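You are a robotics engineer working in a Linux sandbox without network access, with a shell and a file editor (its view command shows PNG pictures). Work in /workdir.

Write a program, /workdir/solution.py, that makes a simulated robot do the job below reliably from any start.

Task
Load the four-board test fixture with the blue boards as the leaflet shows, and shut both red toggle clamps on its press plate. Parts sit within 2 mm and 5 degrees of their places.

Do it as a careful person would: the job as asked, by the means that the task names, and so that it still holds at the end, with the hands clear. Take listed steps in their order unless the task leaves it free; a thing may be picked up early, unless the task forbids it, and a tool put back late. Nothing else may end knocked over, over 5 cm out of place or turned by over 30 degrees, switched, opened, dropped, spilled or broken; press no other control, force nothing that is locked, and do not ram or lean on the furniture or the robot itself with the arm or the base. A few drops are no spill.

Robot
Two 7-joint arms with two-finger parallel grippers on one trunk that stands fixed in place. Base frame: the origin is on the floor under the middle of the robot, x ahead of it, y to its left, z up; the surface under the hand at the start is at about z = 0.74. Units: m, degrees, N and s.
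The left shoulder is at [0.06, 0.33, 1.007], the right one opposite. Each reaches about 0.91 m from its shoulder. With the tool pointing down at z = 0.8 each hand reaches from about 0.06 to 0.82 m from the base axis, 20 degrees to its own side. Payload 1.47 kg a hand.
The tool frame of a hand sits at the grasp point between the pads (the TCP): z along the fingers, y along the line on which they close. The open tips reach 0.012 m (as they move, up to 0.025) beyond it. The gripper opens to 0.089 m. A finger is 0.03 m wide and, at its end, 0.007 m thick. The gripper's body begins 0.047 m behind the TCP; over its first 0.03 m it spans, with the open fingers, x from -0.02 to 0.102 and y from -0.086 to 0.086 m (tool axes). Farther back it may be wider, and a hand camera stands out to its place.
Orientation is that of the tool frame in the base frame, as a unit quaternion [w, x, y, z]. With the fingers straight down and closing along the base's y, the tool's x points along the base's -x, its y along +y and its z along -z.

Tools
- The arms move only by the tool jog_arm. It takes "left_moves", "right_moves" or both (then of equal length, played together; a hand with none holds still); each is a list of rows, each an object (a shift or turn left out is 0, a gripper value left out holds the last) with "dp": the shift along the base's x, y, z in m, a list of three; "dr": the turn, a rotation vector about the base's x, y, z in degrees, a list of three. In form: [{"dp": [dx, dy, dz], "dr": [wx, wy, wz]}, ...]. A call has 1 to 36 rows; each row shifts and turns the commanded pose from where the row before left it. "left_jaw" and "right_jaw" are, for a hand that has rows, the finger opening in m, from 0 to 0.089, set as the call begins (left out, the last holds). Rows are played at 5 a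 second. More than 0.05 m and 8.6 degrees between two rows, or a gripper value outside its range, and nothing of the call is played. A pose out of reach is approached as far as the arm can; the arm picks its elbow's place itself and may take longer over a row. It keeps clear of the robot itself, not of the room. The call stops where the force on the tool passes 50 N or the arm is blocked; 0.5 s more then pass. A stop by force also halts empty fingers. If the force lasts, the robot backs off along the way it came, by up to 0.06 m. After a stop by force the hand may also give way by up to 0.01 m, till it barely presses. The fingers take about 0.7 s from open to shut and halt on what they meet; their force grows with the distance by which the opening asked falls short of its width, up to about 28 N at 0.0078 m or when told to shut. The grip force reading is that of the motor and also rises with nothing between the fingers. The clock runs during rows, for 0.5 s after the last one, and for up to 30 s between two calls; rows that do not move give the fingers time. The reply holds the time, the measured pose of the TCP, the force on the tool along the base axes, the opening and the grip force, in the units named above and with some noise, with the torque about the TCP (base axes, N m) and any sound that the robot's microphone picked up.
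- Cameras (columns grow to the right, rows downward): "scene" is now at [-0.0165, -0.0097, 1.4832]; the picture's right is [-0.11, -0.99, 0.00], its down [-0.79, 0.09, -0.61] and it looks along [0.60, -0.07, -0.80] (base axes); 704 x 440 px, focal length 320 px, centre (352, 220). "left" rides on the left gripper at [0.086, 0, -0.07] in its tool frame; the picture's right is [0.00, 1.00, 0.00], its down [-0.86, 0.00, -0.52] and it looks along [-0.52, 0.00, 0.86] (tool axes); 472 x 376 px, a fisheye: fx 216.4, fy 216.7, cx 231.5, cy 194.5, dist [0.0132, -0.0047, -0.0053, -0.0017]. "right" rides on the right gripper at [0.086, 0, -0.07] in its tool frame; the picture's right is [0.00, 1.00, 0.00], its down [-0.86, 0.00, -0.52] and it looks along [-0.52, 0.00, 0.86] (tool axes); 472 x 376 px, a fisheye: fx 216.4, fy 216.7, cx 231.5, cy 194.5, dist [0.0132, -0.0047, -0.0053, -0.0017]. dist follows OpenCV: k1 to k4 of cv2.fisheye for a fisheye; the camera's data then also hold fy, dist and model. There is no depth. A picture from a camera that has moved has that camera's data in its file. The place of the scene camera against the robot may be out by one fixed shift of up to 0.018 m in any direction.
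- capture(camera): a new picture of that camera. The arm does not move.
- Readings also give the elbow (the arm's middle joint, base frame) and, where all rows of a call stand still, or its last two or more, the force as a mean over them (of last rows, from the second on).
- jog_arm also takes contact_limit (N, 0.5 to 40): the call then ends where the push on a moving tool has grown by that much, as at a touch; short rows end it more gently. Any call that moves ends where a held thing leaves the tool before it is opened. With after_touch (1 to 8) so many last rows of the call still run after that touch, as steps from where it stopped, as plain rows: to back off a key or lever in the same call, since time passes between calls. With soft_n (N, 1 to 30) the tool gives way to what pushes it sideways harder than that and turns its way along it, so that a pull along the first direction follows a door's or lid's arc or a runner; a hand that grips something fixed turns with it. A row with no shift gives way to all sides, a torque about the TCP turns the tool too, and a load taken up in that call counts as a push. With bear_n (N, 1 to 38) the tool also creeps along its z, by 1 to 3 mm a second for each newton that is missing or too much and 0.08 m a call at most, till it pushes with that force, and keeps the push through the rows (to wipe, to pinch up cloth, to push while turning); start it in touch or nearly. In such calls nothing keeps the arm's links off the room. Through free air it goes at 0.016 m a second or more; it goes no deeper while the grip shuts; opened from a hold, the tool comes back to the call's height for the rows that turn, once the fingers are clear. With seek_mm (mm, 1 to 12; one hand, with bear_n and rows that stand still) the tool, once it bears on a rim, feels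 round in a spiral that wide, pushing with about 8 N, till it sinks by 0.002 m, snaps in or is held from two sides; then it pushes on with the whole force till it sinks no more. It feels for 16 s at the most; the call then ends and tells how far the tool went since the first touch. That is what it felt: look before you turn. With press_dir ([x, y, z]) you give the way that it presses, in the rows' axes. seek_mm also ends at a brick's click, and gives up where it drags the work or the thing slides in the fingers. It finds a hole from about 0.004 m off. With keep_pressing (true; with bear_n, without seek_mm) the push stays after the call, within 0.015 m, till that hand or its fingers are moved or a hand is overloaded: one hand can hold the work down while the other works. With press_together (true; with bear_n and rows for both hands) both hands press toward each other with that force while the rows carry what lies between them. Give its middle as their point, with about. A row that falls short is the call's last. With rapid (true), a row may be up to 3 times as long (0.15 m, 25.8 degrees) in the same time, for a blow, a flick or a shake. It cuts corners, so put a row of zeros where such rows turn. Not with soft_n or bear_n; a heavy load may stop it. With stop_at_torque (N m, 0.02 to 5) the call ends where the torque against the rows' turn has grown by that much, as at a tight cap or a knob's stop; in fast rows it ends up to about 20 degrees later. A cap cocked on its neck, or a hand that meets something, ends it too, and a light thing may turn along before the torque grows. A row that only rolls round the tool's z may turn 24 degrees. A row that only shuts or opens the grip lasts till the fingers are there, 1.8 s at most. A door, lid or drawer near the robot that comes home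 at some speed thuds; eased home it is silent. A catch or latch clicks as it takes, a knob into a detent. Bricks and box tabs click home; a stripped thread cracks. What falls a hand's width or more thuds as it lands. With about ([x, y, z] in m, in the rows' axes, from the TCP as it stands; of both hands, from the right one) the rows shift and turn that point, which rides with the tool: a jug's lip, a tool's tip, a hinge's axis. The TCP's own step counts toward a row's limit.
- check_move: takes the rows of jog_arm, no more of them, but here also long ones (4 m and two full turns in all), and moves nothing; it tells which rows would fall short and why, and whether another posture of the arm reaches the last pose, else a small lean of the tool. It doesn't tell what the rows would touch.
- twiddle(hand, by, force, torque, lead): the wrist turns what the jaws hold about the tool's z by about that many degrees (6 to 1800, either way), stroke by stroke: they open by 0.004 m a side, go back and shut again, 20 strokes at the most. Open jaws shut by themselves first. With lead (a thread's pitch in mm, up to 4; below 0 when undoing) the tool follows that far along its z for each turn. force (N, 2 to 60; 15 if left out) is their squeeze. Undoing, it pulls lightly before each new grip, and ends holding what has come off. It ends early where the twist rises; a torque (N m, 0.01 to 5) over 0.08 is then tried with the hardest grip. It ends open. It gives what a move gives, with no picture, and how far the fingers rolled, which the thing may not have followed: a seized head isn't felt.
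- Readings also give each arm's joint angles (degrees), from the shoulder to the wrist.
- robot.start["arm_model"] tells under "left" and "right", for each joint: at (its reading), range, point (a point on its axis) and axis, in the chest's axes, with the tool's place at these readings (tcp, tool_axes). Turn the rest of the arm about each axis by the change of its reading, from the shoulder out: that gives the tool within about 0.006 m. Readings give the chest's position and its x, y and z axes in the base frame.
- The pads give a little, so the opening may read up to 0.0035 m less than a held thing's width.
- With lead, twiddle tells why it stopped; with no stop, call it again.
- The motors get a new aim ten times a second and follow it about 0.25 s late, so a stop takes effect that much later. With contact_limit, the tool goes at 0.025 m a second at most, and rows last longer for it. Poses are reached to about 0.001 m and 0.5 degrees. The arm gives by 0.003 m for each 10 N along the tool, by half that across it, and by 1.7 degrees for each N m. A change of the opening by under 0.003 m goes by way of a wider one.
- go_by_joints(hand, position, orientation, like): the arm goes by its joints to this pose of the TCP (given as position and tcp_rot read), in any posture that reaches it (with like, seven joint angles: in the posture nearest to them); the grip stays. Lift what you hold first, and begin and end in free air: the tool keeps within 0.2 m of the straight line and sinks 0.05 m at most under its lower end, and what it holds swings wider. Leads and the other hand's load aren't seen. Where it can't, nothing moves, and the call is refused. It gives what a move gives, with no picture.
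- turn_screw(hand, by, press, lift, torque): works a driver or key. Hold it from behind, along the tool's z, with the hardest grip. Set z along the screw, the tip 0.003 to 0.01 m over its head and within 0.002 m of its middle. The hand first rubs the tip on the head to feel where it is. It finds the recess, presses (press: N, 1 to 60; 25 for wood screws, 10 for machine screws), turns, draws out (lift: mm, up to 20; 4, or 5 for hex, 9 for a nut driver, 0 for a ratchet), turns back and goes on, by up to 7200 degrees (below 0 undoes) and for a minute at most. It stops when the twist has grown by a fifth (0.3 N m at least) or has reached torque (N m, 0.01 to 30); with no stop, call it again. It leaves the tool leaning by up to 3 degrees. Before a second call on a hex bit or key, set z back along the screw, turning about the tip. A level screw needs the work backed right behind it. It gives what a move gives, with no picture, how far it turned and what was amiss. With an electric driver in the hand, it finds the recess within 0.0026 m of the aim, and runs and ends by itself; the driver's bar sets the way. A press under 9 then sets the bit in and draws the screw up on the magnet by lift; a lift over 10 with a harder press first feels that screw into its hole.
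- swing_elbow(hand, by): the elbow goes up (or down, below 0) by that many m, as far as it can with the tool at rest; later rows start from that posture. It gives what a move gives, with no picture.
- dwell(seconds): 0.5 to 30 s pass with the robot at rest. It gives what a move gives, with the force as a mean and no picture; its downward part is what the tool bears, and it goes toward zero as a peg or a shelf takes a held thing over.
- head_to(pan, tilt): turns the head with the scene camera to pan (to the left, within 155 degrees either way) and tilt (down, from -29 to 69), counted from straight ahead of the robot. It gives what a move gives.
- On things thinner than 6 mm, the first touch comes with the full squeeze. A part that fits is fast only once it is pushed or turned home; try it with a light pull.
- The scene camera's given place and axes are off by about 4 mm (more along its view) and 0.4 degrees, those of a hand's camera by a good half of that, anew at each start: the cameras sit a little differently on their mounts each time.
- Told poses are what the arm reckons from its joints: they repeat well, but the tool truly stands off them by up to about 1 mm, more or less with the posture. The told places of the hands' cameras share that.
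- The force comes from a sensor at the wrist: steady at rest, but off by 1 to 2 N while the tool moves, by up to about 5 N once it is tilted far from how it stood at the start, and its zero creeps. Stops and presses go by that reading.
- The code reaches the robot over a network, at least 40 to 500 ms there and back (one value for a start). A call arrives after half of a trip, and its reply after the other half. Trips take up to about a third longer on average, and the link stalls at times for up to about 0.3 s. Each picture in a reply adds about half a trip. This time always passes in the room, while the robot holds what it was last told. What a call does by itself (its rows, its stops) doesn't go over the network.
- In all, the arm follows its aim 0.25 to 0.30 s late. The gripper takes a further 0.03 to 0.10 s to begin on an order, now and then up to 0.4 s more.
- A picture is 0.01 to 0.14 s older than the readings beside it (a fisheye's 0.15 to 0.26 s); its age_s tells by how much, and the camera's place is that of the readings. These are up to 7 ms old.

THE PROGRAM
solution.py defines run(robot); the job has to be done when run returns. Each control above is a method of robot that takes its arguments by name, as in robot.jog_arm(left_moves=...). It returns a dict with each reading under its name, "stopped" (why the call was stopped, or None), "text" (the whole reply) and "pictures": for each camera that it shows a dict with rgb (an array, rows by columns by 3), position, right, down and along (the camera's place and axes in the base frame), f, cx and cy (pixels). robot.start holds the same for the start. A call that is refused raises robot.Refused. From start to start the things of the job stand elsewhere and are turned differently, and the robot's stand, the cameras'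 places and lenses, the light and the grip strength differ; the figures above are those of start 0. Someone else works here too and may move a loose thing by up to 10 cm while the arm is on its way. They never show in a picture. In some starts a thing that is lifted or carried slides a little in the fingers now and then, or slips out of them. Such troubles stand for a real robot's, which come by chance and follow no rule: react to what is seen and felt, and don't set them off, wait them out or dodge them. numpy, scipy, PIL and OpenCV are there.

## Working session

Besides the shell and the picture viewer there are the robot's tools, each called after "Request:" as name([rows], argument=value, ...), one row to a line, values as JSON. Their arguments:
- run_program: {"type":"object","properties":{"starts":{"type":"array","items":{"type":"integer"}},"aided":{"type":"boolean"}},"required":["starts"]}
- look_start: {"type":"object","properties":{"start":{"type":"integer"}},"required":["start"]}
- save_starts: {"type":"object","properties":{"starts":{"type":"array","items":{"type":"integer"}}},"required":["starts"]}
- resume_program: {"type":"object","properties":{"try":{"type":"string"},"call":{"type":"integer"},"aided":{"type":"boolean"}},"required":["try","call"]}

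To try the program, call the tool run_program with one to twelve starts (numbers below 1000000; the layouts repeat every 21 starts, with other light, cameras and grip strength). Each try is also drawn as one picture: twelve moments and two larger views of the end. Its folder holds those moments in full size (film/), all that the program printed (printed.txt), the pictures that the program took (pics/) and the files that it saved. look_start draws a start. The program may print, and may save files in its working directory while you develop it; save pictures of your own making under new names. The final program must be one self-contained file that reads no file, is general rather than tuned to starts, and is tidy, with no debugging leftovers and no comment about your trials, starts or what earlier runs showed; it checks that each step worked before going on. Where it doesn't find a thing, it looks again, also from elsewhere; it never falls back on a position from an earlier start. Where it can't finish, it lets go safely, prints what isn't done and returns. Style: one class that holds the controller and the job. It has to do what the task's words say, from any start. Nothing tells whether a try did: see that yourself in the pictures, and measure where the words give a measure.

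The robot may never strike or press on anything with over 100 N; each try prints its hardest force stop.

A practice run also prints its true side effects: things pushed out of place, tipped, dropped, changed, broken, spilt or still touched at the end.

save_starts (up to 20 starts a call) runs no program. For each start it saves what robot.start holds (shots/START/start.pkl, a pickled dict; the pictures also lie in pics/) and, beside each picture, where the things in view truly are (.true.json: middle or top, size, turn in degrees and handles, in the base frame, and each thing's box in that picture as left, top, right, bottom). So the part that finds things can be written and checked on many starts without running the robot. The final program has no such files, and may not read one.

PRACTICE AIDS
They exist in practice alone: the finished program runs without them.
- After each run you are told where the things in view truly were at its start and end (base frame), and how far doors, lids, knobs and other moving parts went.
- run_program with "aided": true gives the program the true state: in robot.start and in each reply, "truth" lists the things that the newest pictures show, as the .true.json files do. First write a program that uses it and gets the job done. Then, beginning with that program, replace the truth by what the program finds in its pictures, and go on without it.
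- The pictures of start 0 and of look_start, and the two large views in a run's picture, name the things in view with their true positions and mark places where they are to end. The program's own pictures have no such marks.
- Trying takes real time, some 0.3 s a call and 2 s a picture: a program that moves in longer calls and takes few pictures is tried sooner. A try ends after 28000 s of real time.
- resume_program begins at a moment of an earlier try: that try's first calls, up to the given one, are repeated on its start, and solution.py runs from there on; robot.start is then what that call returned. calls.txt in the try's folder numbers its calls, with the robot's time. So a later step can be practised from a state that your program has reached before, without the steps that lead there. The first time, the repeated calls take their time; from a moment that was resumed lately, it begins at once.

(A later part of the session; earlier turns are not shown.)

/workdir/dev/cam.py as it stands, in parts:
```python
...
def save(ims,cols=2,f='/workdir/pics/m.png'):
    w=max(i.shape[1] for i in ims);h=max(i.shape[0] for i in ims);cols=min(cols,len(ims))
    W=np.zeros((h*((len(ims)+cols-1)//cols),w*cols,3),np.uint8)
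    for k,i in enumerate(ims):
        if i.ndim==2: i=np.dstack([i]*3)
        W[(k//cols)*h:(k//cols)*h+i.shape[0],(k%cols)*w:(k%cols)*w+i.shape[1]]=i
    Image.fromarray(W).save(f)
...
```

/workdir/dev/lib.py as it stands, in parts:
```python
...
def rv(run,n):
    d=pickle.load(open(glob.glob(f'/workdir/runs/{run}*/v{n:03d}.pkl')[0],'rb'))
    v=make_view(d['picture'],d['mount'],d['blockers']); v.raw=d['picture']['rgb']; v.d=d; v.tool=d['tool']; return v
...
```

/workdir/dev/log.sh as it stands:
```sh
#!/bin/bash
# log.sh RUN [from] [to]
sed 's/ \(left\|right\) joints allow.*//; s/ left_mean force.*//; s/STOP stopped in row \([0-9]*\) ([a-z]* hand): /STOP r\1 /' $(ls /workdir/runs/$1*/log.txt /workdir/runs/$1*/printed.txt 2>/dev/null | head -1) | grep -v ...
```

Request:
run_program(starts=[42,43,44,45,46,47,49,52], aided=true)

```text
start 42: the program ran to its end; ended at 490 s after 157 calls; force stops 0; side effects: none; picture: runs/014_start42/film.png
truly, at the start (base frame, m): guide post middle [0.758, -0.325, 0.78], turned 90.0 degrees; guide post middle [0.758, -0.375, 0.78], turned 90.0 degrees; probe nest middle [0.572, 0.298, 0.752], turned 142.0 degrees; timer board middle [0.369, -0.109, 0.749], turned -90.0 degrees; timer board middle [0.356, -0.209, 0.749], turned -170.0 degrees; timer board middle [0.349, -0.004, 0.749], turned 110.0 degrees; timer board middle [0.474, -0.047, 0.757], turned -132.0 degrees; press plate middle [0.579, -0.439, 0.772], turned -96.0 degrees; second clamp bar middle [0.638, -0.188, 0.871], turned to 88.0 degrees (shut 0.0, open 88.0); second toggle clamp middle [0.638, -0.227, 0.854], turned to 58.0 degrees (shut 0.0, open 58.0); first clamp bar middle [0.638, 0.088, 0.871], turned to 88.0 degrees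 (shut 0.0, open 88.0); first toggle clamp middle [0.638, 0.128, 0.854], turned to 58.0 degrees (shut 0.0, open 58.0)
truly, at the end (base frame, m): guide post middle [0.646, -0.307, 0.745], turned -174.0 degrees; guide post middle [0.398, 0.079, 0.745], turned -179.0 degrees; probe nest middle [0.572, 0.298, 0.752], turned 142.0 degrees; timer board middle [0.369, -0.109, 0.749], turned -90.0 degrees; timer board middle [0.356, -0.209, 0.749], turned -170.0 degrees; timer board middle [0.349, -0.004, 0.749], turned 110.0 degrees; timer board middle [0.474, -0.047, 0.757], turned -132.0 degrees; press plate middle [0.579, -0.439, 0.772], turned -96.0 degrees; second toggle clamp middle [0.638, -0.227, 0.854], turned to 58.0 degrees (shut 0.0, open 58.0); second clamp bar middle [0.638, -0.188, 0.871], turned to 88.0 degrees (shut 0.0, open 88.0); first toggle clamp middle [0.638, 0.128, 0.854], turned to 58.0 degrees (shut 0.0, open 58.0); first clamp bar middle [0.638, 0.088, 0.871], turned to 88.0 degrees (shut 0.0, open 88.0)
truly, parts that move: second clamp bar turns from 0 (shut) to 88 (open) degrees: 88 at the start, 88 to 88 on the way, 88 at the end; second toggle clamp turns from 0 (shut) to 58 (open) degrees: 58 at the start, 58 to 58 on the way, 58 at the end; first clamp bar turns from 0 (shut) to 88 (open) degrees: 88 at the start, 88 to 88 on the way, 88 at the end; first toggle clamp turns from 0 (shut) to 58 (open) degrees: 58 at the start, 58 to 58 on the way, 58 at the end
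#32 Trouble: the guide post slipped out of the fingers.
#58 Trouble: the left hand has no clear way.
#59 Trouble: the guide post slipped out of the fingers.
#88 DROP [294.1  84.9  37.4] yaw -141.77 lean 16.20
#88 Trouble: injected drop.
#115 Trouble: a guide post was not found.
#141 Trouble: the right hand has no clear way.
#151 Trouble: the left hand has no clear way.
#157 Not done: guide post not in place; probe nest not in place; board not in place; press plate not in place; left clamp not shut; right clamp not shut
#157 cpu 83.534548132

start 43: the program ran to its end; ended at 378 s after 128 calls; force stops 0; side effects: none; picture: runs/014_start43/film.png
truly, at the start (base frame, m): guide post middle [0.758, -0.275, 0.78], turned 90.0 degrees; guide post middle [0.758, -0.325, 0.78], turned 90.0 degrees; probe nest middle [0.525, 0.39, 0.752], turned 158.0 degrees; timer board middle [0.564, 0.221, 0.749], turned -91.0 degrees; timer board middle [0.358, -0.006, 0.749], turned 8.0 degrees; timer board middle [0.649, 0.233, 0.749], turned -17.0 degrees; timer board middle [0.496, -0.04, 0.758], turned -130.0 degrees; press plate middle [0.502, -0.337, 0.772], turned -152.0 degrees; first clamp bar middle [0.638, 0.138, 0.871], turned to 88.0 degrees (shut 0.0, open 88.0); first toggle clamp middle [0.638, 0.178, 0.854], turned to 58.0 degrees (shut 0.0, open 58.0); second clamp bar middle [0.638, -0.138, 0.871], turned to 88.0 degrees (shut 0.0, open 88.0); second toggle clamp middle [0.638, -0.177, 0.854], turned to 58.0 degrees (shut 0.0, open 58.0)
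truly, at the end (base frame, m): guide post middle [0.69, 0.106, 0.8], turned 78.0 degrees; guide post middle [0.69, -0.106, 0.8], turned 91.0 degrees; probe nest middle [0.525, 0.39, 0.752], turned 158.0 degrees; timer board middle [0.564, 0.221, 0.749], turned -91.0 degrees; timer board middle [0.358, -0.006, 0.749], turned 8.0 degrees; timer board middle [0.649, 0.233, 0.749], turned -17.0 degrees; timer board middle [0.496, -0.04, 0.758], turned -130.0 degrees; press plate middle [0.502, -0.337, 0.772], turned -152.0 degrees; second clamp bar middle [0.638, -0.138, 0.871], turned to 88.0 degrees (shut 0.0, open 88.0); second toggle clamp middle [0.638, -0.177, 0.854], turned to 58.0 degrees (shut 0.0, open 58.0); leaflet middle [0.857, 0.026, 0.873], turned -88.0 degrees; first clamp bar middle [0.638, 0.138, 0.871], turned to 88.0 degrees (shut 0.0, open 88.0); first toggle clamp middle [0.638, 0.178, 0.854], turned to 58.0 degrees (shut 0.0, open 58.0)
truly, parts that move: first clamp bar turns from 0 (shut) to 88 (open) degrees: 88 at the start, 88 to 88 on the way, 88 at the end; first toggle clamp turns from 0 (shut) to 58 (open) degrees: 58 at the start, 58 to 58 on the way, 58 at the end; second clamp bar turns from 0 (shut) to 88 (open) degrees: 88 at the start, 88 to 88 on the way, 88 at the end; second toggle clamp turns from 0 (shut) to 58 (open) degrees: 58 at the start, 58 to 58 on the way, 58 at the end
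#33 DROP [287.3  60.7  35.8] yaw 179.39 lean 11.34
#33 Trouble: injected drop.
#87 DROP [214.7  75.   33.3] yaw -137.02 lean 11.11
#87 Trouble: injected drop.
#128 The fixture is loaded and both clamps are shut.
#128 cpu 41.775080358

start 44: the program ran to its end; ended at 258 s after 88 calls; force stops 0; side effects: fx post1 is still touched; picture: runs/014_start44/film.png
truly, at the start (base frame, m): guide post middle [0.808, -0.325, 0.78], turned 90.0 degrees; guide post middle [0.808, -0.375, 0.78], turned 90.0 degrees; probe nest middle [0.59, 0.299, 0.752], turned -6.0 degrees; timer board middle [0.432, 0.156, 0.749], turned 12.0 degrees; timer board middle [0.496, 0.055, 0.754], turned 59.0 degrees; timer board middle [0.734, -0.294, 0.749], turned 21.0 degrees; timer board middle [0.428, -0.067, 0.749], turned -7.0 degrees; press plate middle [0.537, -0.403, 0.772], turned 58.0 degrees; first clamp bar middle [0.688, 0.088, 0.871], turned to 88.0 degrees (shut 0.0, open 88.0); first toggle clamp middle [0.688, 0.128, 0.854], turned to 58.0 degrees (shut 0.0, open 58.0); second clamp bar middle [0.688, -0.188, 0.871], turned to 88.0 degrees (shut 0.0, open 88.0); second toggle clamp middle [0.688, -0.227, 0.854], turned to 58.0 degrees (shut 0.0, open 58.0)
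truly, at the end (base frame, m): guide post middle [0.74, 0.056, 0.8], turned 135.0 degrees; guide post middle [0.688, -0.408, 0.79], turned 140.0 degrees; probe nest middle [0.59, 0.299, 0.752], turned -6.0 degrees; timer board middle [0.432, 0.156, 0.749], turned 12.0 degrees; timer board middle [0.496, 0.055, 0.754], turned 59.0 degrees; timer board middle [0.733, -0.293, 0.749], turned 25.0 degrees; timer board middle [0.428, -0.067, 0.749], turned -7.0 degrees; press plate middle [0.537, -0.403, 0.772], turned 58.0 degrees; second toggle clamp middle [0.688, -0.227, 0.854], turned to 58.0 degrees (shut 0.0, open 58.0); second clamp bar middle [0.688, -0.188, 0.871], turned to 88.0 degrees (shut 0.0, open 88.0)
truly, parts that move: first clamp bar turns from 0 (shut) to 88 (open) degrees: 88 at the start, 88 to 88 on the way, 88 at the end; first toggle clamp turns from 0 (shut) to 58 (open) degrees: 58 at the start, 58 to 58 on the way, 58 at the end; second clamp bar turns from 0 (shut) to 88 (open) degrees: 88 at the start, 88 to 88 on the way, 88 at the end; second toggle clamp turns from 0 (shut) to 58 (open) degrees: 58 at the start, 58 to 58 on the way, 58 at the end
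#38 DROP [254.4 130.5  53.6] yaw -174.49 lean 17.96
#38 Trouble: injected drop.
#88 Traceback (most recent call last):
  File "solution.py", line 1801, in run
    Debug(robot).run()
    ~~~~~~~~~~~~~~~~^^
  File "solution.py", line 1854, in run
    super().run()
    ~~~~~~~~~~~^^
  File "solution.py", line 1677, in run
    while self.step():
          ~~~~~~~~~^^
  File "solution.py", line 1849, in step
    return super().step()
           ~~~~~~~~~~~~^^
  File "solution.py", line 1665, in step
    self.install(model)
    ~~~~~~~~~~~~^^^^^^^
  File "solution.py", line 1790, in method
    return getattr(FixtureLoader, name)(self, *a, **k)
           ~~~~~~~~~~~~~~~~~~~~~~~~~~~~^^^^^^^^^^^^^^^
  File "solution.py", line 1559, in install
    return self.place(plan, free[plan.goal])
           ~~~~~~~~~~^^^^^^^^^^^^^^^^^^^^^^^
  File "solution.py", line 1820, in place
    n = int(self.rng.uniform(0.05, 1) * len(rows)) + 1
                                        ~~~^^^^^^
TypeError: object of type 'NoneType' has no len()

#88 cpu 56.192397175

start 45: the program ran to its end; ended at 388 s after 122 calls; force stops 0; side effects: none; picture: runs/014_start45/film.png
truly, at the start (base frame, m): guide post middle [0.758, -0.325, 0.78], turned 90.0 degrees; guide post middle [0.758, -0.375, 0.78], turned 90.0 degrees; probe nest middle [0.559, 0.301, 0.752], turned 18.0 degrees; timer board middle [0.493, 0.047, 0.758], turned -89.0 degrees; timer board middle [0.4, -0.264, 0.749], turned -28.0 degrees; timer board middle [0.404, -0.103, 0.749], turned -155.0 degrees; timer board middle [0.381, 0.043, 0.749], turned 40.0 degrees; press plate middle [0.58, -0.431, 0.772], turned -75.0 degrees; first clamp bar middle [0.638, 0.088, 0.871], turned to 88.0 degrees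 (shut 0.0, open 88.0); first toggle clamp middle [0.638, 0.127, 0.854], turned to 58.0 degrees (shut 0.0, open 58.0); second clamp bar middle [0.638, -0.188, 0.871], turned to 88.0 degrees (shut 0.0, open 88.0); second toggle clamp middle [0.638, -0.227, 0.854], turned to 58.0 degrees (shut 0.0, open 58.0)
truly, at the end (base frame, m): guide post middle [0.69, 0.056, 0.8], turned 30.0 degrees; guide post middle [0.671, -0.179, 0.787], turned 3.0 degrees; probe nest middle [0.559, 0.301, 0.752], turned 18.0 degrees; timer board middle [0.493, 0.047, 0.758], turned -89.0 degrees; timer board middle [0.4, -0.264, 0.749], turned -28.0 degrees; timer board middle [0.404, -0.103, 0.749], turned -155.0 degrees; timer board middle [0.381, 0.043, 0.749], turned 40.0 degrees; press plate middle [0.58, -0.431, 0.772], turned -75.0 degrees; second toggle clamp middle [0.638, -0.227, 0.854], turned to 58.0 degrees (shut 0.0, open 58.0); second clamp bar middle [0.638, -0.188, 0.871], turned to 88.0 degrees (shut 0.0, open 88.0); first toggle clamp middle [0.638, 0.127, 0.854], turned to 58.0 degrees (shut 0.0, open 58.0); first clamp bar middle [0.638, 0.088, 0.871], turned to 88.0 degrees (shut 0.0, open 88.0)
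truly, parts that move: first clamp bar turns from 0 (shut) to 88 (open) degrees: 88 at the start, 88 to 88 on the way, 88 at the end; first toggle clamp turns from 0 (shut) to 58 (open) degrees: 58 at the start, 58 to 58 on the way, 58 at the end; second clamp bar turns from 0 (shut) to 88 (open) degrees: 88 at the start, 88 to 88 on the way, 88 at the end; second toggle clamp turns from 0 (shut) to 58 (open) degrees: 58 at the start, 58 to 58 on the way, 58 at the end
#37 DROP [310.9 119.4  35. ] yaw 173.08 lean 12.80
#37 Trouble: injected drop.
#98 DROP [101.8  54.   36.7] yaw 14.06 lean 12.01
#98 Trouble: injected drop.
#120 Trouble: there is no way to grasp the guide post.
#120 Trouble: there is no way to grasp the guide post.
#120 Trouble: there is no way to grasp the guide post.
#120 Trouble: there is no way to grasp the guide post.
#120 Trouble: there is no way to grasp the guide post.
#122 Not done: guide post not in place; probe nest not in place; board not in place; press plate not in place; left clamp not shut; right clamp not shut
#122 cpu 962.846260629

start 46: the program ran to its end; ended at 323 s after 101 calls; force stops 0; side effects: none; picture: runs/014_start46/film.png
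truly, at the start (base frame, m): guide post middle [0.758, -0.325, 0.78], turned 90.0 degrees; guide post middle [0.758, -0.375, 0.78], turned 90.0 degrees; probe nest middle [0.588, 0.299, 0.752], turned 147.0 degrees; timer board middle [0.489, 0.007, 0.758], turned -92.0 degrees; timer board middle [0.318, -0.091, 0.749], turned -91.0 degrees; timer board middle [0.482, -0.079, 0.758], turned -15.0 degrees; timer board middle [0.668, -0.293, 0.749], turned 10.0 degrees; press plate middle [0.597, -0.453, 0.772], turned 170.0 degrees; first clamp bar middle [0.638, 0.088, 0.871], turned to 88.0 degrees (shut 0.0, open 88.0); first toggle clamp middle [0.638, 0.128, 0.854], turned to 58.0 degrees (shut 0.0, open 58.0)
truly, at the end (base frame, m): guide post middle [0.664, -0.244, 0.745], turned 118.0 degrees; guide post middle [0.69, 0.056, 0.8], turned 169.0 degrees; probe nest middle [0.588, 0.299, 0.752], turned 147.0 degrees; timer board middle [0.489, 0.007, 0.758], turned -92.0 degrees; timer board middle [0.318, -0.091, 0.749], turned -91.0 degrees; timer board middle [0.482, -0.079, 0.758], turned -15.0 degrees; timer board middle [0.668, -0.293, 0.749], turned 10.0 degrees; press plate middle [0.597, -0.453, 0.772], turned 170.0 degrees; second toggle clamp middle [0.638, -0.227, 0.854], turned to 58.0 degrees (shut 0.0, open 58.0); second clamp bar middle [0.638, -0.188, 0.871], turned to 88.0 degrees (shut 0.0, open 88.0); first toggle clamp middle [0.638, 0.128, 0.854], turned to 58.0 degrees (shut 0.0, open 58.0); first clamp bar middle [0.638, 0.088, 0.871], turned to 88.0 degrees (shut 0.0, open 88.0)
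truly, parts that move: first clamp bar turns from 0 (shut) to 88 (open) degrees: 88 at the start, 88 to 88 on the way, 88 at the end; first toggle clamp turns from 0 (shut) to 58 (open) degrees: 58 at the start, 58 to 58 on the way, 58 at the end; second toggle clamp turns from 0 (shut) to 58 (open) degrees: 58 at the start, 58 to 58 on the way, 58 at the end; second clamp bar turns from 0 (shut) to 88 (open) degrees: 88 at the start, 88 to 88 on the way, 88 at the end
#33 DROP [176.1  66.   34.6] yaw 120.21 lean 9.99
#33 Trouble: injected drop.
#100 DROP [176.9  56.4  57.7] yaw 90.02 lean 3.47
#100 Trouble: injected drop.
#100 Trouble: the right hand has no clear way.
#100 Trouble: the right hand has no clear way.
#100 Trouble: the right hand has no clear way.
#100 Trouble: the right hand has no clear way.
#100 Trouble: the right hand has no clear way.
#101 Not done: guide post not in place; probe nest not in place; board not in place; press plate not in place; left clamp not shut; right clamp not shut
#101 cpu 41.041142451

start 47: the program ran to its end; ended at 315 s after 87 calls; force stops 0; side effects: none; picture: runs/014_start47/film.png
truly, at the start (base frame, m): guide post middle [0.808, -0.325, 0.78], turned 90.0 degrees; guide post middle [0.808, -0.375, 0.78], turned 90.0 degrees; probe nest middle [0.638, 0.334, 0.752], turned 131.0 degrees; timer board middle [0.458, -0.075, 0.749], turned 83.0 degrees; timer board middle [0.428, 0.061, 0.749], turned -18.0 degrees; timer board middle [0.55, -0.09, 0.758], turned -179.0 degrees; timer board middle [0.454, -0.224, 0.749], turned 144.0 degrees; press plate middle [0.608, -0.401, 0.772], turned 159.0 degrees; first clamp bar middle [0.688, 0.088, 0.871], turned to 88.0 degrees (shut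 0.0, open 88.0); first toggle clamp middle [0.688, 0.128, 0.854], turned to 58.0 degrees (shut 0.0, open 58.0); second clamp bar middle [0.688, -0.188, 0.871], turned to 88.0 degrees (shut 0.0, open 88.0); second toggle clamp middle [0.688, -0.227, 0.854], turned to 58.0 degrees (shut 0.0, open 58.0)
truly, at the end (base frame, m): guide post middle [0.733, 0.03, 0.787], turned 164.0 degrees; guide post middle [0.785, -0.284, 0.745], turned -57.0 degrees; probe nest middle [0.638, 0.334, 0.752], turned 131.0 degrees; timer board middle [0.458, -0.075, 0.749], turned 83.0 degrees; timer board middle [0.428, 0.061, 0.749], turned -18.0 degrees; timer board middle [0.55, -0.09, 0.758], turned -179.0 degrees; timer board middle [0.454, -0.224, 0.749], turned 144.0 degrees; press plate middle [0.608, -0.401, 0.772], turned 159.0 degrees; second toggle clamp middle [0.688, -0.227, 0.854], turned to 58.0 degrees (shut 0.0, open 58.0); second clamp bar middle [0.688, -0.188, 0.871], turned to 88.0 degrees (shut 0.0, open 88.0)
truly, parts that move: first clamp bar turns from 0 (shut) to 88 (open) degrees: 88 at the start, 88 to 88 on the way, 88 at the end; first toggle clamp turns from 0 (shut) to 58 (open) degrees: 58 at the start, 58 to 58 on the way, 58 at the end; second clamp bar turns from 0 (shut) to 88 (open) degrees: 88 at the start, 88 to 88 on the way, 88 at the end; second toggle clamp turns from 0 (shut) to 58 (open) degrees: 58 at the start, 58 to 58 on the way, 58 at the end
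#32 DROP [200.5  47.5  48.8] yaw -164.44 lean 14.15
#32 Trouble: injected drop.
#86 Trouble: there is no way to grasp the guide post.
#86 Trouble: there is no way to grasp the guide post.
#86 Trouble: there is no way to grasp the guide post.
#86 Trouble: there is no way to grasp the guide post.
#86 Trouble: there is no way to grasp the guide post.
#86 Trouble: there is no way to grasp the guide post.
#87 Not done: guide post not in place; probe nest not in place; board not in place; press plate not in place; left clamp not shut; right clamp not shut
#87 cpu 229.355212376

start 49: the program ran to its end; ended at 267 s after 81 calls; force stops 0; side effects: none; picture: runs/014_start49/film.png
truly, at the start (base frame, m): guide post middle [0.758, -0.325, 0.78], turned 90.0 degrees; guide post middle [0.758, -0.375, 0.78], turned 90.0 degrees; probe nest middle [0.669, 0.321, 0.752], turned -173.0 degrees; timer board middle [0.346, -0.063, 0.749], turned -176.0 degrees; timer board middle [0.382, 0.027, 0.749], turned 108.0 degrees; timer board middle [0.491, -0.078, 0.758], turned 32.0 degrees; timer board middle [0.404, -0.16, 0.749], turned -86.0 degrees; press plate middle [0.548, -0.435, 0.772], turned -157.0 degrees; first clamp bar middle [0.638, 0.088, 0.871], turned to 88.0 degrees (shut 0.0, open 88.0); first toggle clamp middle [0.638, 0.128, 0.854], turned to 58.0 degrees (shut 0.0, open 58.0); second clamp bar middle [0.638, -0.188, 0.871], turned to 88.0 degrees (shut 0.0, open 88.0); second toggle clamp middle [0.638, -0.227, 0.854], turned to 58.0 degrees (shut 0.0, open 58.0)
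truly, at the end (base frame, m): guide post middle [0.73, -0.118, 0.745], turned -4.0 degrees; guide post middle [0.677, -0.328, 0.745], turned 125.0 degrees; probe nest middle [0.669, 0.321, 0.752], turned -173.0 degrees; timer board middle [0.346, -0.063, 0.749], turned -176.0 degrees; timer board middle [0.382, 0.027, 0.749], turned 108.0 degrees; timer board middle [0.491, -0.078, 0.758], turned 32.0 degrees; timer board middle [0.404, -0.16, 0.749], turned -86.0 degrees; press plate middle [0.548, -0.435, 0.772], turned -157.0 degrees; second toggle clamp middle [0.638, -0.227, 0.854], turned to 58.0 degrees (shut 0.0, open 58.0); second clamp bar middle [0.638, -0.188, 0.871], turned to 88.0 degrees (shut 0.0, open 88.0); first toggle clamp middle [0.638, 0.128, 0.854], turned to 58.0 degrees (shut 0.0, open 58.0); first clamp bar middle [0.638, 0.088, 0.871], turned to 88.0 degrees (shut 0.0, open 88.0)
truly, parts that move: first clamp bar turns from 0 (shut) to 88 (open) degrees: 88 at the start, 88 to 88 on the way, 88 at the end; first toggle clamp turns from 0 (shut) to 58 (open) degrees: 58 at the start, 58 to 58 on the way, 58 at the end; second clamp bar turns from 0 (shut) to 88 (open) degrees: 88 at the start, 88 to 88 on the way, 88 at the end; second toggle clamp turns from 0 (shut) to 58 (open) degrees: 58 at the start, 58 to 58 on the way, 58 at the end
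#33 DROP [58.6 48.  35.8] yaw -179.49 lean 14.46
#33 Trouble: injected drop.
#58 Trouble: the guide post slipped out of the fingers.
#79 Trouble: there is no way to grasp the guide post.
#79 Trouble: there is no way to grasp the guide post.
#79 Trouble: there is no way to grasp the guide post.
#79 Trouble: there is no way to grasp the guide post.
#79 Trouble: there is no way to grasp the guide post.
#81 Not done: guide post not in place; probe nest not in place; board not in place; press plate not in place; left clamp not shut; right clamp not shut
#81 cpu 187.483276846

start 52: the program ran to its end; ended at 554 s after 210 calls; force stops 0; side effects: none; picture: runs/014_start52/film.png
truly, at the start (base frame, m): guide post middle [0.758, -0.175, 0.78], turned 90.0 degrees; guide post middle [0.758, -0.225, 0.78], turned 90.0 degrees; probe nest middle [0.679, 0.496, 0.752], turned -51.0 degrees; timer board middle [0.377, 0.184, 0.749], turned 159.0 degrees; timer board middle [0.476, 0.353, 0.749], turned -14.0 degrees; timer board middle [0.517, 0.047, 0.755], turned -90.0 degrees; timer board middle [0.475, 0.163, 0.757], turned 114.0 degrees; press plate middle [0.542, -0.226, 0.772], turned -29.0 degrees; first toggle clamp middle [0.638, 0.278, 0.854], turned to 58.0 degrees (shut 0.0, open 58.0); first clamp bar middle [0.638, 0.238, 0.871], turned to 88.0 degrees (shut 0.0, open 88.0); second clamp bar middle [0.638, -0.038, 0.871], turned to 88.0 degrees (shut 0.0, open 88.0); second toggle clamp middle [0.638, -0.077, 0.854], turned to 58.0 degrees (shut 0.0, open 58.0)
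truly, at the end (base frame, m): guide post middle [0.69, 0.207, 0.8], turned -13.0 degrees; guide post middle [0.69, 0.001, 0.787], turned 0.0 degrees; probe nest middle [0.679, 0.496, 0.752], turned -51.0 degrees; timer board middle [0.377, 0.184, 0.749], turned 159.0 degrees; timer board middle [0.476, 0.353, 0.749], turned -14.0 degrees; timer board middle [0.517, 0.047, 0.755], turned -90.0 degrees; timer board middle [0.475, 0.163, 0.757], turned 114.0 degrees; press plate middle [0.542, -0.226, 0.772], turned -29.0 degrees; second clamp bar middle [0.638, -0.038, 0.871], turned to 88.0 degrees (shut 0.0, open 88.0); second toggle clamp middle [0.638, -0.077, 0.854], turned to 58.0 degrees (shut 0.0, open 58.0); leaflet middle [0.855, 0.11, 0.873], turned -86.0 degrees; first clamp bar middle [0.638, 0.226, 0.866], turned to 63.6 degrees (shut 0.0, open 88.0); first toggle clamp middle [0.638, 0.27, 0.863], turned to 43.9 degrees (shut 0.0, open 58.0)
truly, parts that move: first toggle clamp turns from 0 (shut) to 58 (open) degrees: 58 at the start, 42.5 to 58 on the way, 43.9 at the end; first clamp bar turns from 0 (shut) to 88 (open) degrees: 88 at the start, 60.9 to 88 on the way, 63.6 at the end; second clamp bar turns from 0 (shut) to 88 (open) degrees: 88 at the start, 88 to 88 on the way, 88 at the end; second toggle clamp turns from 0 (shut) to 58 (open) degrees: 58 at the start, 58 to 58 on the way, 58 at the end
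#38 DROP [-67.3  58.4  33.4] yaw 179.93 lean 0.59
#38 Trouble: injected drop.
#95 DROP [327.8 130.1  33.8] yaw 180.00 lean 9.45
#95 Trouble: injected drop.
#145 Trouble: the left hand has no clear way.
#210 The fixture is loaded and both clamps are shut.
#210 cpu 80.275359768
```

```bash
cd /workdir && for s in 42 44 45 47 49 52; do echo "--- $s"; grep -A4000 -m1 'Trouble' runs/014_start$s/log.txt | grep -E 'NOTED|Trouble|fit guide|STOP|^== (pick|place|lay|put|shift|feel|look_at_p)|plan guide' | grep -v 'v\[[0-9]*, [0-9]*, [0-9]*, [0-9]*' | awk '/plan guide/{n++; if(n>1) next} !/plan guide/{n=0} {print}' | sed 's/ j\[[-0-9 ]*\]//; s/  */ /g; s/ moved.*//; s/ yaw [-0-9.]*//' | cut -c1-120 | uniq | head -32; done
```

```text
--- 42
Trouble: the guide post slipped out of the fingers.
 fit guide post v[18, 19, 20] q0.47 n124 [688.4 -54.7 784. ] lean 86.15
NOTED [ 0.6937 -0.0187 0.787 ] way [0.15 0.99 0. ]
 plan guide post at [688.4 -54.8 787. ] lean 90.00: left cost 5.10 lean 38/52 w 0.01 goal 0 0.8s
== pick guide post (call 51)
== look_at_post_end (call 57)
 fit guide post v[22] q0.86 n32 [687.6 -66.9 832.7] lean 89.75
 fit guide post v[22] q0.79 n34 [697.6 8.6 832.5] lean 89.61
== place guide post (call 58)
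Trouble: the left hand has no clear way.
== put_down (call 58)
== lay (call 58)
Trouble: the guide post slipped out of the fingers.
 fit guide post v[29, 30, 31] q0.58 n156 [435.3 93.4 744.6] lean 89.87
NOTED [0.4342 0.0569 0.745 ] way [-0.03 -1. 0. ]
 plan guide post at [ 759.7 -326. 744. ] lean 0.04: right cost 0.71 lean 12/12 w 0.01 goal 0 0.5s
== pick guide post (call 80)
Trouble: injected drop.
 fit guide post v[39, 40, 41] q0.25 n66 [ 731.2 -365.1 748.2] lean 89.81
 fit guide post v[42, 43, 44] q0.20 n54 [ 738.1 -308.6 742.5] lean 50.30
Trouble: a guide post was not found.
 fit guide post v[51, 52, 53] q0.53 n104 [ 644.9 -271.8 744.1] lean 87.51
NOTED [ 0.6505 -0.3079 0.745 ] way [ 0.16 -0.99 0. ]
 plan guide post at [435.3 93.4 745. ] lean 90.00: right cost 4.87 lean 38/52 w 0.01 goal 0 0.5s
== pick guide post (call 135)
== look_at_post_end (call 140)
 fit guide post v[55] q0.61 n23 [435.2 86.8 790.5] lean 89.28
 fit guide post v[55] q0.78 n32 [433.5 22.3 791.2] lean 90.75
== place guide post (call 141)
Trouble: the right hand has no clear way.
== put_down (call 141)
 #142 t449.9 jog r r12 {'contact_limit': 5} -> [433.8 37.1 769.7] w10.1 F[-0.4, -0.7, 1.5] STOP stopped in row 12 (right
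--- 44
Trouble: injected drop.
 fit guide post v[20, 21, 22] q0.61 n153 [ 796.7 -299.6 744.4] lean 88.91
NOTED [ 0.7648 -0.3174 0.745 ] way [-0.87 -0.49 0. ]
 plan guide post at [ 807.6 -326.7 743.8] lean 0.04: right cost 1.16 lean 30/30 w 0.01 goal 0 0.5s
== pick guide post (call 56)
== place guide post (call 61)
 plan guide post at [ 796.7 -299.6 745. ] lean 90.00: None 0.2s
== shift_nearer guide post (call 71)
 plan guide post at [ 713.1 -384.4 745. ] lean 90.00: right cost 4.50 lean 38/52 w 0.01 goal 0 1.2s
== shift_to guide post (call 71)
 plan guide post at [ 796.7 -299.6 745. ] lean 90.00: right cost 4.14 lean 0/0 w 0.073 goal 0 5.3s
== pick guide post (call 71)
== look_at_post_end (call 76)
 fit guide post v[28] q0.53 n38 [ 796. -266.9 786.7] lean 89.06
 fit guide post v[28] q0.37 n30 [ 734.7 -300.1 787.2] lean 90.74
== lay (call 77)
 plan guide post at [ 713.2 -385.6 745.6] lean 89.78: right cost 4.29 lean 45/45 w 0.01 goal 0 0.3s
== pick guide post (call 82)
== look_at_post_end (call 87)
 fit guide post v[31] q0.45 n24 [ 711.7 -384. 790.8] lean 89.34
 fit guide post v[31] q0.57 n26 [ 661.7 -434.5 790.8] lean 91.48
--- 45
Trouble: injected drop.
 fit guide post v[20, 21, 22] q0.49 n130 [ 715.8 -348.1 745.7] lean 90.71
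NOTED [ 0.7083 -0.3838 0.745 ] way [-0.2 -0.98 -0. ]
 plan guide post at [ 757. -317.1 744.1] lean 0.00: right cost 0.62 lean 12/12 w 0.01 goal 0 0.4s
== pick guide post (call 58)
== place guide post (call 63)
 plan guide post at [ 715.8 -348.1 745. ] lean 90.00: None 0.2s
== shift_nearer guide post (call 73)
 plan guide post at [ 456.7 -432.2 745. ] lean 90.00: None 0.1s
== shift_to guide post (call 73)
 plan guide post at [ 715.8 -348.1 745. ] lean 90.00: right cost 2.09 lean 0/0 w 0.073 goal 4 2.8s
== pick guide post (call 73)
== look_at_post_end (call 78)
 fit guide post v[28] q0.68 n54 [ 715.1 -350.2 790.3] lean 91.40
 fit guide post v[28] q0.70 n52 [ 700.3 -423.8 789.6] lean 91.53
== lay (call 79)
 plan guide post at [339.3 168.2 745.5] lean 90.34: left cost 4.98 lean 38/52 w 0.01 goal 0 0.4s
== pick guide post (call 86)
== look_at_post_end (call 93)
 fit guide post v[31] q0.65 n22 [337.2 167.9 790.8] lean 89.40
 fit guide post v[31] q0.70 n21 [337.8 103.9 791.4] lean 90.01
Trouble: injected drop.
 fit guide post v[38, 39, 40] q0.48 n94 [ 663.9 -138.1 785.5] lean 87.77
NOTED [ 0.6624 -0.1746 0.787 ] way [-0.04 -1. 0. ]
 plan guide post at [ 663.9 -138.1 787. ] lean 90.00: None 0.6s
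== shift_nearer guide post (call 120)
 plan guide post at [ 433.9 -168.6 745. ] lean 90.00: None 0.3s
== shift_to guide post (call 120)
 plan guide post at [ 663.9 -138.1 787. ] lean 90.00: None 49.5s
Trouble: there is no way to grasp the guide post.
 plan guide post at [ 663.9 -138.1 787. ] lean 90.00: None 0.4s
== shift_nearer guide post (call 120)
--- 47
Trouble: injected drop.
 fit guide post v[18, 19, 20] q0.42 n103 [ 761.4 -308.6 742.8] lean 86.56
NOTED [ 0.7894 -0.2853 0.745 ] way [0.77 0.64 0. ]
 plan guide post at [ 809.3 -325.2 744. ] lean 0.04: right cost 1.17 lean 30/30 w 0.01 goal 0 0.4s
== pick guide post (call 53)
== place guide post (call 58)
 #65 t219.0 jog r r11 {'contact_limit': 12} -> [739.9 52.8 855.2] w9.9 F[-0.4, 0.4, 0.5] STOP stopped in row 9 (right ha
== feel_for_bush (call 66)
 #74 t248.8 jog r r11 {'contact_limit': 12} -> [735.8 55.8 849.2] w9.9 F[-0.2, -0.2, 0.5] STOP stopped in row 9 (right h
== feel_for_bush (call 75)
 #76 t262.6 jog r r3 {'bear_n': 12, 'seek_mm': 5, 'press_dir': [0, 0, -1]} -> [735.6 61.9 811.5] w9.6 F[-0.5, -0.1, 1.2]
 plan guide post at [ 761.4 -308.7 745. ] lean 90.00: None 0.1s
== shift_nearer guide post (call 86)
 plan guide post at [ 715. -314.7 745. ] lean 90.00: None 0.3s
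== shift_to guide post (call 86)
 plan guide post at [ 761.4 -308.7 745. ] lean 90.00: None 3.4s
Trouble: there is no way to grasp the guide post.
 plan guide post at [ 761.4 -308.7 745. ] lean 90.00: None 0.1s
== shift_nearer guide post (call 86)
 plan guide post at [ 715. -314.7 745. ] lean 90.00: None 0.3s
== shift_to guide post (call 86)
 plan guide post at [ 761.4 -308.7 745. ] lean 90.00: None 3.3s
Trouble: there is no way to grasp the guide post.
 plan guide post at [ 761.4 -308.7 745. ] lean 90.00: None 0.1s
== shift_nearer guide post (call 86)
 plan guide post at [ 715. -314.7 745. ] lean 90.00: None 0.3s
== shift_to guide post (call 86)
 plan guide post at [ 761.4 -308.7 745. ] lean 90.00: None 2.8s
Trouble: there is no way to grasp the guide post.
 plan guide post at [ 761.4 -308.7 745. ] lean 90.00: None 0.1s
== shift_nearer guide post (call 86)
 plan guide post at [ 715. -314.7 745. ] lean 90.00: None 0.2s
--- 49
Trouble: injected drop.
 fit guide post v[18, 19, 20] q0.39 n70 [728.5 -81.4 744.5] lean 90.81
NOTED [ 0.7286 -0.1179 0.745 ] way [ 0. -1. -0.]
 plan guide post at [ 757.7 -376. 744.1] lean 0.02: right cost 0.67 lean 12/12 w 0.01 goal 0 0.5s
== pick guide post (call 52)
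== place guide post (call 57)
 #58 t164.3 jog r r36 {} -> [ 733.8 -372. 885.2] w0.0 F[-0.6, -0.4, -0.6] STOP stopped in row 9 (right hand): the held t
Trouble: the guide post slipped out of the fingers.
 fit guide post v[28, 29, 30] q0.43 n110 [ 706.1 -311.8 744.6] lean 96.55
NOTED [ 0.6751 -0.3306 0.745 ] way [-0.85 -0.52 -0. ]
 plan guide post at [728.5 -81.4 745. ] lean 90.00: None 0.2s
== shift_nearer guide post (call 79)
 plan guide post at [ 603.2 -264. 745. ] lean 90.00: None 0.2s
== shift_to guide post (call 79)
 plan guide post at [728.5 -81.4 745. ] lean 90.00: None 4.8s
Trouble: there is no way to grasp the guide post.
 plan guide post at [728.5 -81.4 745. ] lean 90.00: None 0.2s
== shift_nearer guide post (call 79)
 plan guide post at [ 603.2 -264. 745. ] lean 90.00: None 0.2s
== shift_to guide post (call 79)
 plan guide post at [728.5 -81.4 745. ] lean 90.00: None 4.9s
Trouble: there is no way to grasp the guide post.
 plan guide post at [728.5 -81.4 745. ] lean 90.00: None 0.2s
== shift_nearer guide post (call 79)
 plan guide post at [ 603.2 -264. 745. ] lean 90.00: None 0.2s
== shift_to guide post (call 79)
 plan guide post at [728.5 -81.4 745. ] lean 90.00: None 4.6s
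Trouble: there is no way to grasp the guide post.
 plan guide post at [728.5 -81.4 745. ] lean 90.00: None 0.3s
== shift_nearer guide post (call 79)
 plan guide post at [ 603.2 -264. 745. ] lean 90.00: None 0.2s
== shift_to guide post (call 79)
--- 52
Trouble: injected drop.
 fit guide post v[18, 19, 20] q0.74 n199 [694.9 168.8 782.7] lean 0.16
NOTED [0.6948 0.1688 0.8185] way [0. 0. 1.]
 plan guide post at [694.8 168.8 782. ] lean 0.00: left cost 0.35 lean 6/6 w 0.01 goal 0 0.6s
== pick guide post (call 72)
== place guide post (call 77)
 plan guide post at [ 758.4 -226.1 743.7] lean 0.05: right cost 0.58 lean 6/6 w 0.01 goal 0 0.5s
== pick guide post (call 86)
Trouble: injected drop.
 fit guide post v[32, 33, 34] q0.54 n140 [ 691.2 -289.6 748.1] lean 93.17
NOTED [ 0.7154 -0.2623 0.745 ] way [ 0.66 0.75 -0. ]
 plan guide post at [ 691.2 -289.6 745. ] lean 90.00: None 0.1s
== shift_nearer guide post (call 116)
 plan guide post at [ 664.2 -164.5 745. ] lean 90.00: None 0.3s
== shift_to guide post (call 116)
 plan guide post at [ 691.2 -289.6 745. ] lean 90.00: right cost 4.32 lean 0/0 w 0.01 goal 8 7.2s
== pick guide post (call 116)
== look_at_post_end (call 121)
 fit guide post v[36] q0.44 n24 [ 666. -316.2 789.2] lean 90.13
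 fit guide post v[36] q0.80 n44 [ 712.8 -261.5 788.9] lean 91.02
== lay (call 122)
 plan guide post at [398.7 4.5 745. ] lean 90.17: left cost 5.72 lean 30/60 w 0.01 goal 0 0.4s
== pick guide post (call 129)
== look_at_post_end (call 144)
 fit guide post v[39] q0.61 n20 [398.3 5.1 789.4] lean 90.69
 fit guide post v[39] q0.80 n28 [397.5 69.4 789.6] lean 88.36
== place guide post (call 145)
Trouble: the left hand has no clear way.
== put_down (call 145)
 #146 t402.5 jog l r11 {'contact_limit': 5} -> [397.3 55.7 770.2] w9.9 F[1.4, 0.1, 0.2] STOP stopped in row 11 (left han
 plan guide post at [397.2 68.6 744.4] lean 88.36: left cost 4.35 lean 36/52 w 0.01 goal 0 1.0s
== pick guide post (call 148)
```

```bash
cd /workdir && W=210 dev/log.sh 014_start47 53 86 | grep -v TRUTH | cut -c1-200 | head -60; grep TRUTH runs/014_start47/log.txt | tail -22 | cut -c20-
```

```text
 #53 picture v20 right
 fit guide post v[18, 19, 20] q0.42 n103 [ 761.4 -308.6 742.8] yaw 39.93 lean 86.56 moved [ 2.2 1.4 -4.9] [ 0.1 -3.4 -0. ]
NOTED [ 0.7894 -0.2853 0.745 ] way [0.77 0.64 0. ]
== inspect (call 53)
== install guide post (call 53)
== pick guide post (call 53)
 #54 t188.9 jog r r7 {'right_jaw': 0.026} -> [ 804.8 -326.9 861.8] w25.5 F[-0.7, 0.3, 0.1]
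 #55 picture v21 right
 fit post holder v[21] q1.00 n61 [ 810.4 -347.9 739.6] yaw 90.00 lean 0.05 moved [ 2.2 -1. -0.3] [ 0. -0. -0.3]
 #56 t192.9 jog r r12 {'contact_limit': 6} -> [ 805.6 -325.2 816.2] w25.5 F[-0.3, 0.4, 0.1]
 #57 t194.6 jog r r2 {'right_jaw': 0} -> [ 805.6 -325.2 816.3] w9.9 F[-0.2, 0.3, 0.4]
 #58 t197.5 jog r r10 {'contact_limit': 20} -> [ 805.1 -325.6 861.3] w9.9 F[-0.4, 0.2, -0.1]
== place guide post (call 58)
 #59 t206.0 jog r r36 {} -> [ 740.4 -106.7 902.4] w9.9 F[-0.4, 0.2, 0.0]
 #60 t211.2 jog r r21 {} -> [740.6 51.2 884.8] w9.9 F[-0.2, 0.0, 0.1]
 #61 picture v22 right
 fit fixture v[22] q1.00 n138 [688.5 -48.1 782. ] yaw -90.08 lean 0.06 moved [-0.7 -0.8 -0. ] [ 0.1 -0. -0.1]
 #62 t214.2 jog r r7 {'contact_limit': 8} -> [739.8 52.2 864.2] w9.9 F[-0.1, 0.1, 0.0]
 #63 picture v23 right
 fit fixture v[23] q1.00 n141 [688.4 -48.1 782.2] yaw -90.07 lean 0.04 moved [-0.8 -0.9 0.2] [ 0. -0. -0.]
 #64 t216.2 jog r r2 {'contact_limit': 8} -> [739.9 52.2 864.5] w9.9 F[-0.5, 0.1, -0.3]
 #65 t219.0 jog r r11 {'contact_limit': 12} -> [739.9 52.8 855.2] w9.9 F[-0.4, 0.4, 0.5] STOP r9 the force on the tool changed by as much as was asked; the commanded pose now lies on the row's line, a
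 #66 picture v24 right
== feel_for_bush (call 66)
 #67 t237.1 jog r r3 {'bear_n': 12, 'seek_mm': 5, 'press_dir': [0, 0, -1]} -> [735.5 50.1 851.8] w9.9 F[1.6, -1.3, 7.2] the right tool went since the first touch=[-0.0048, -0.0025, -0.0032]
 #68 t238.5 jog r r2 {} -> [734.6 50.7 851.7] w9.9 F[1.4, -0.6, 5.1]
 #69 t240.5 jog r r5 {'contact_limit': 5} -> [730.4 51.3 851.9] w9.9 F[1.8, -0.2, 5.6]
 #70 t242.4 jog r r5 {} -> [732.6 52.2 851.5] w9.9 F[-2.0, -0.1, 7.9]
 #71 t244.2 jog r r3 {} -> [735.6 54.2 856.2] w9.9 F[-0.1, -0.2, -0.2]
 #72 picture v25 right
 fit fixture v[25] q0.96 n126 [688.3 -48.1 782. ] yaw -90.03 lean 0.04 moved [-0.8 -1. 0. ] [ 0. -0. -0.]
 #73 t246.2 jog r r2 {'contact_limit': 8} -> [735.3 54.2 856.9] w9.9 F[-0.2, 0.0, -0.1]
 #74 t248.8 jog r r11 {'contact_limit': 12} -> [735.8 55.8 849.2] w9.9 F[-0.2, -0.2, 0.5] STOP r9 the force on the tool changed by as much as was asked; the commanded pose now lies on the row's line, 
 #75 picture v26 right
== feel_for_bush (call 75)
 #76 t262.6 jog r r3 {'bear_n': 12, 'seek_mm': 5, 'press_dir': [0, 0, -1]} -> [735.6 61.9 811.5] w9.6 F[-0.5, -0.1, 1.2] STOP r3 it sank and bears again, or is held from two sides; the commanded pose 
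 #77 t264.0 jog r r2 {} -> [735.9 62. 814.4] w9.6 F[-0.3, 0.0, -0.1]
 #78 t266.2 jog r r6 {'contact_limit': 5} -> [731.8 63.1 814.3] w9.6 F[0.0, -0.3, -0.2]
 #79 t268.3 jog r r5 {} -> [736. 61.9 811.7] w9.6 F[-0.6, -0.2, -0.2]
 #80 t270.7 jog r r7 {} -> [739.4 53.3 864.5] w9.6 F[0.0, 0.2, 0.0]
 #81 picture v27 right
 fit fixture v[27] q1.00 n141 [688.4 -47.8 782.1] yaw -90.05 lean 0.04 moved [-1. -0.8 0.1] [ 0. -0. -0.]
 #82 t272.7 jog r r2 {'contact_limit': 8} -> [739.6 52.3 864.7] w9.6 F[-0.2, 0.1, -0.1]
 #83 t275.8 jog r r11 {'contact_limit': 12} -> [739.5 52.5 836.3] w9.6 F[-0.4, -0.2, 0.1]
 #84 picture v28 right
== release (call 84)
 #85 t278.1 jog r r2 {'right_jaw': 0.026} -> [739.7 52.5 836.7] w25.5 F[-0.2, -0.5, 0.3]
 #86 t280.0 jog r r5 {} -> [755.5 52.2 881.5] w25.5 F[-0.4, -0.1, 0.2]
== install guide post (call 86)
== shift_nearer guide post (call 86)
== shift_to guide post (call 86)
Trouble: there is no way to grasp the guide post.
== inspect (call 86)
== install guide post (call 86)
== shift_nearer guide post (call 86)
== shift_to guide post (call 86)
Trouble: there is no way to grasp the guide post.
== inspect (call 86)
== install guide post (call 86)
== shift_nearer guide post (call 86)
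ost [0.808, -0.325, 0.78] 90.0 0
ost [0.785, -0.284, 0.745] -57.0 90
ost [0.808, -0.325, 0.78] 90.0 0
ost [0.785, -0.284, 0.745] -57.0 90
ost [0.808, -0.325, 0.78] 90.0 0
ost [0.785, -0.284, 0.745] -57.0 90
ost [0.807, -0.322, 0.781] 89.0 7
ost [0.785, -0.284, 0.745] -57.0 90
ost [0.741, 0.055, 0.848] 133.0 2
ost [0.785, -0.284, 0.745] -57.0 90
ost [0.741, 0.055, 0.827] 133.0 2
ost [0.785, -0.284, 0.745] -57.0 90
ost [0.741, 0.056, 0.818] 133.0 4
ost [0.785, -0.284, 0.745] -57.0 90
ost [0.734, 0.053, 0.822] 136.0 25
ost [0.785, -0.284, 0.745] -57.0 90
ost [0.734, 0.053, 0.815] 137.0 31
ost [0.785, -0.284, 0.745] -57.0 90
ost [0.737, 0.045, 0.844] 155.0 73
ost [0.785, -0.284, 0.745] -57.0 90
ost [0.737, 0.044, 0.816] 155.0 73
ost [0.785, -0.284, 0.745] -57.0 90
```

```bash
cd /workdir && cat > dev/t14.py <<'E'
exec(open('dev/lib.py').read())
ims=[]
for run,n in (('47',22),('47',24),('47',25),('42',22),('44',31),('45',31),('52',39),('52',36)):
    v=rv('014_start'+run,n); im=np.ascontiguousarray(v.raw[130:330,170:295])
    ims.append(cv2.resize(im,None,fx=2.6,fy=2.6,interpolation=cv2.INTER_CUBIC))
save(ims,4)
E
python dev/t14.py
```

```text
(no output)
```

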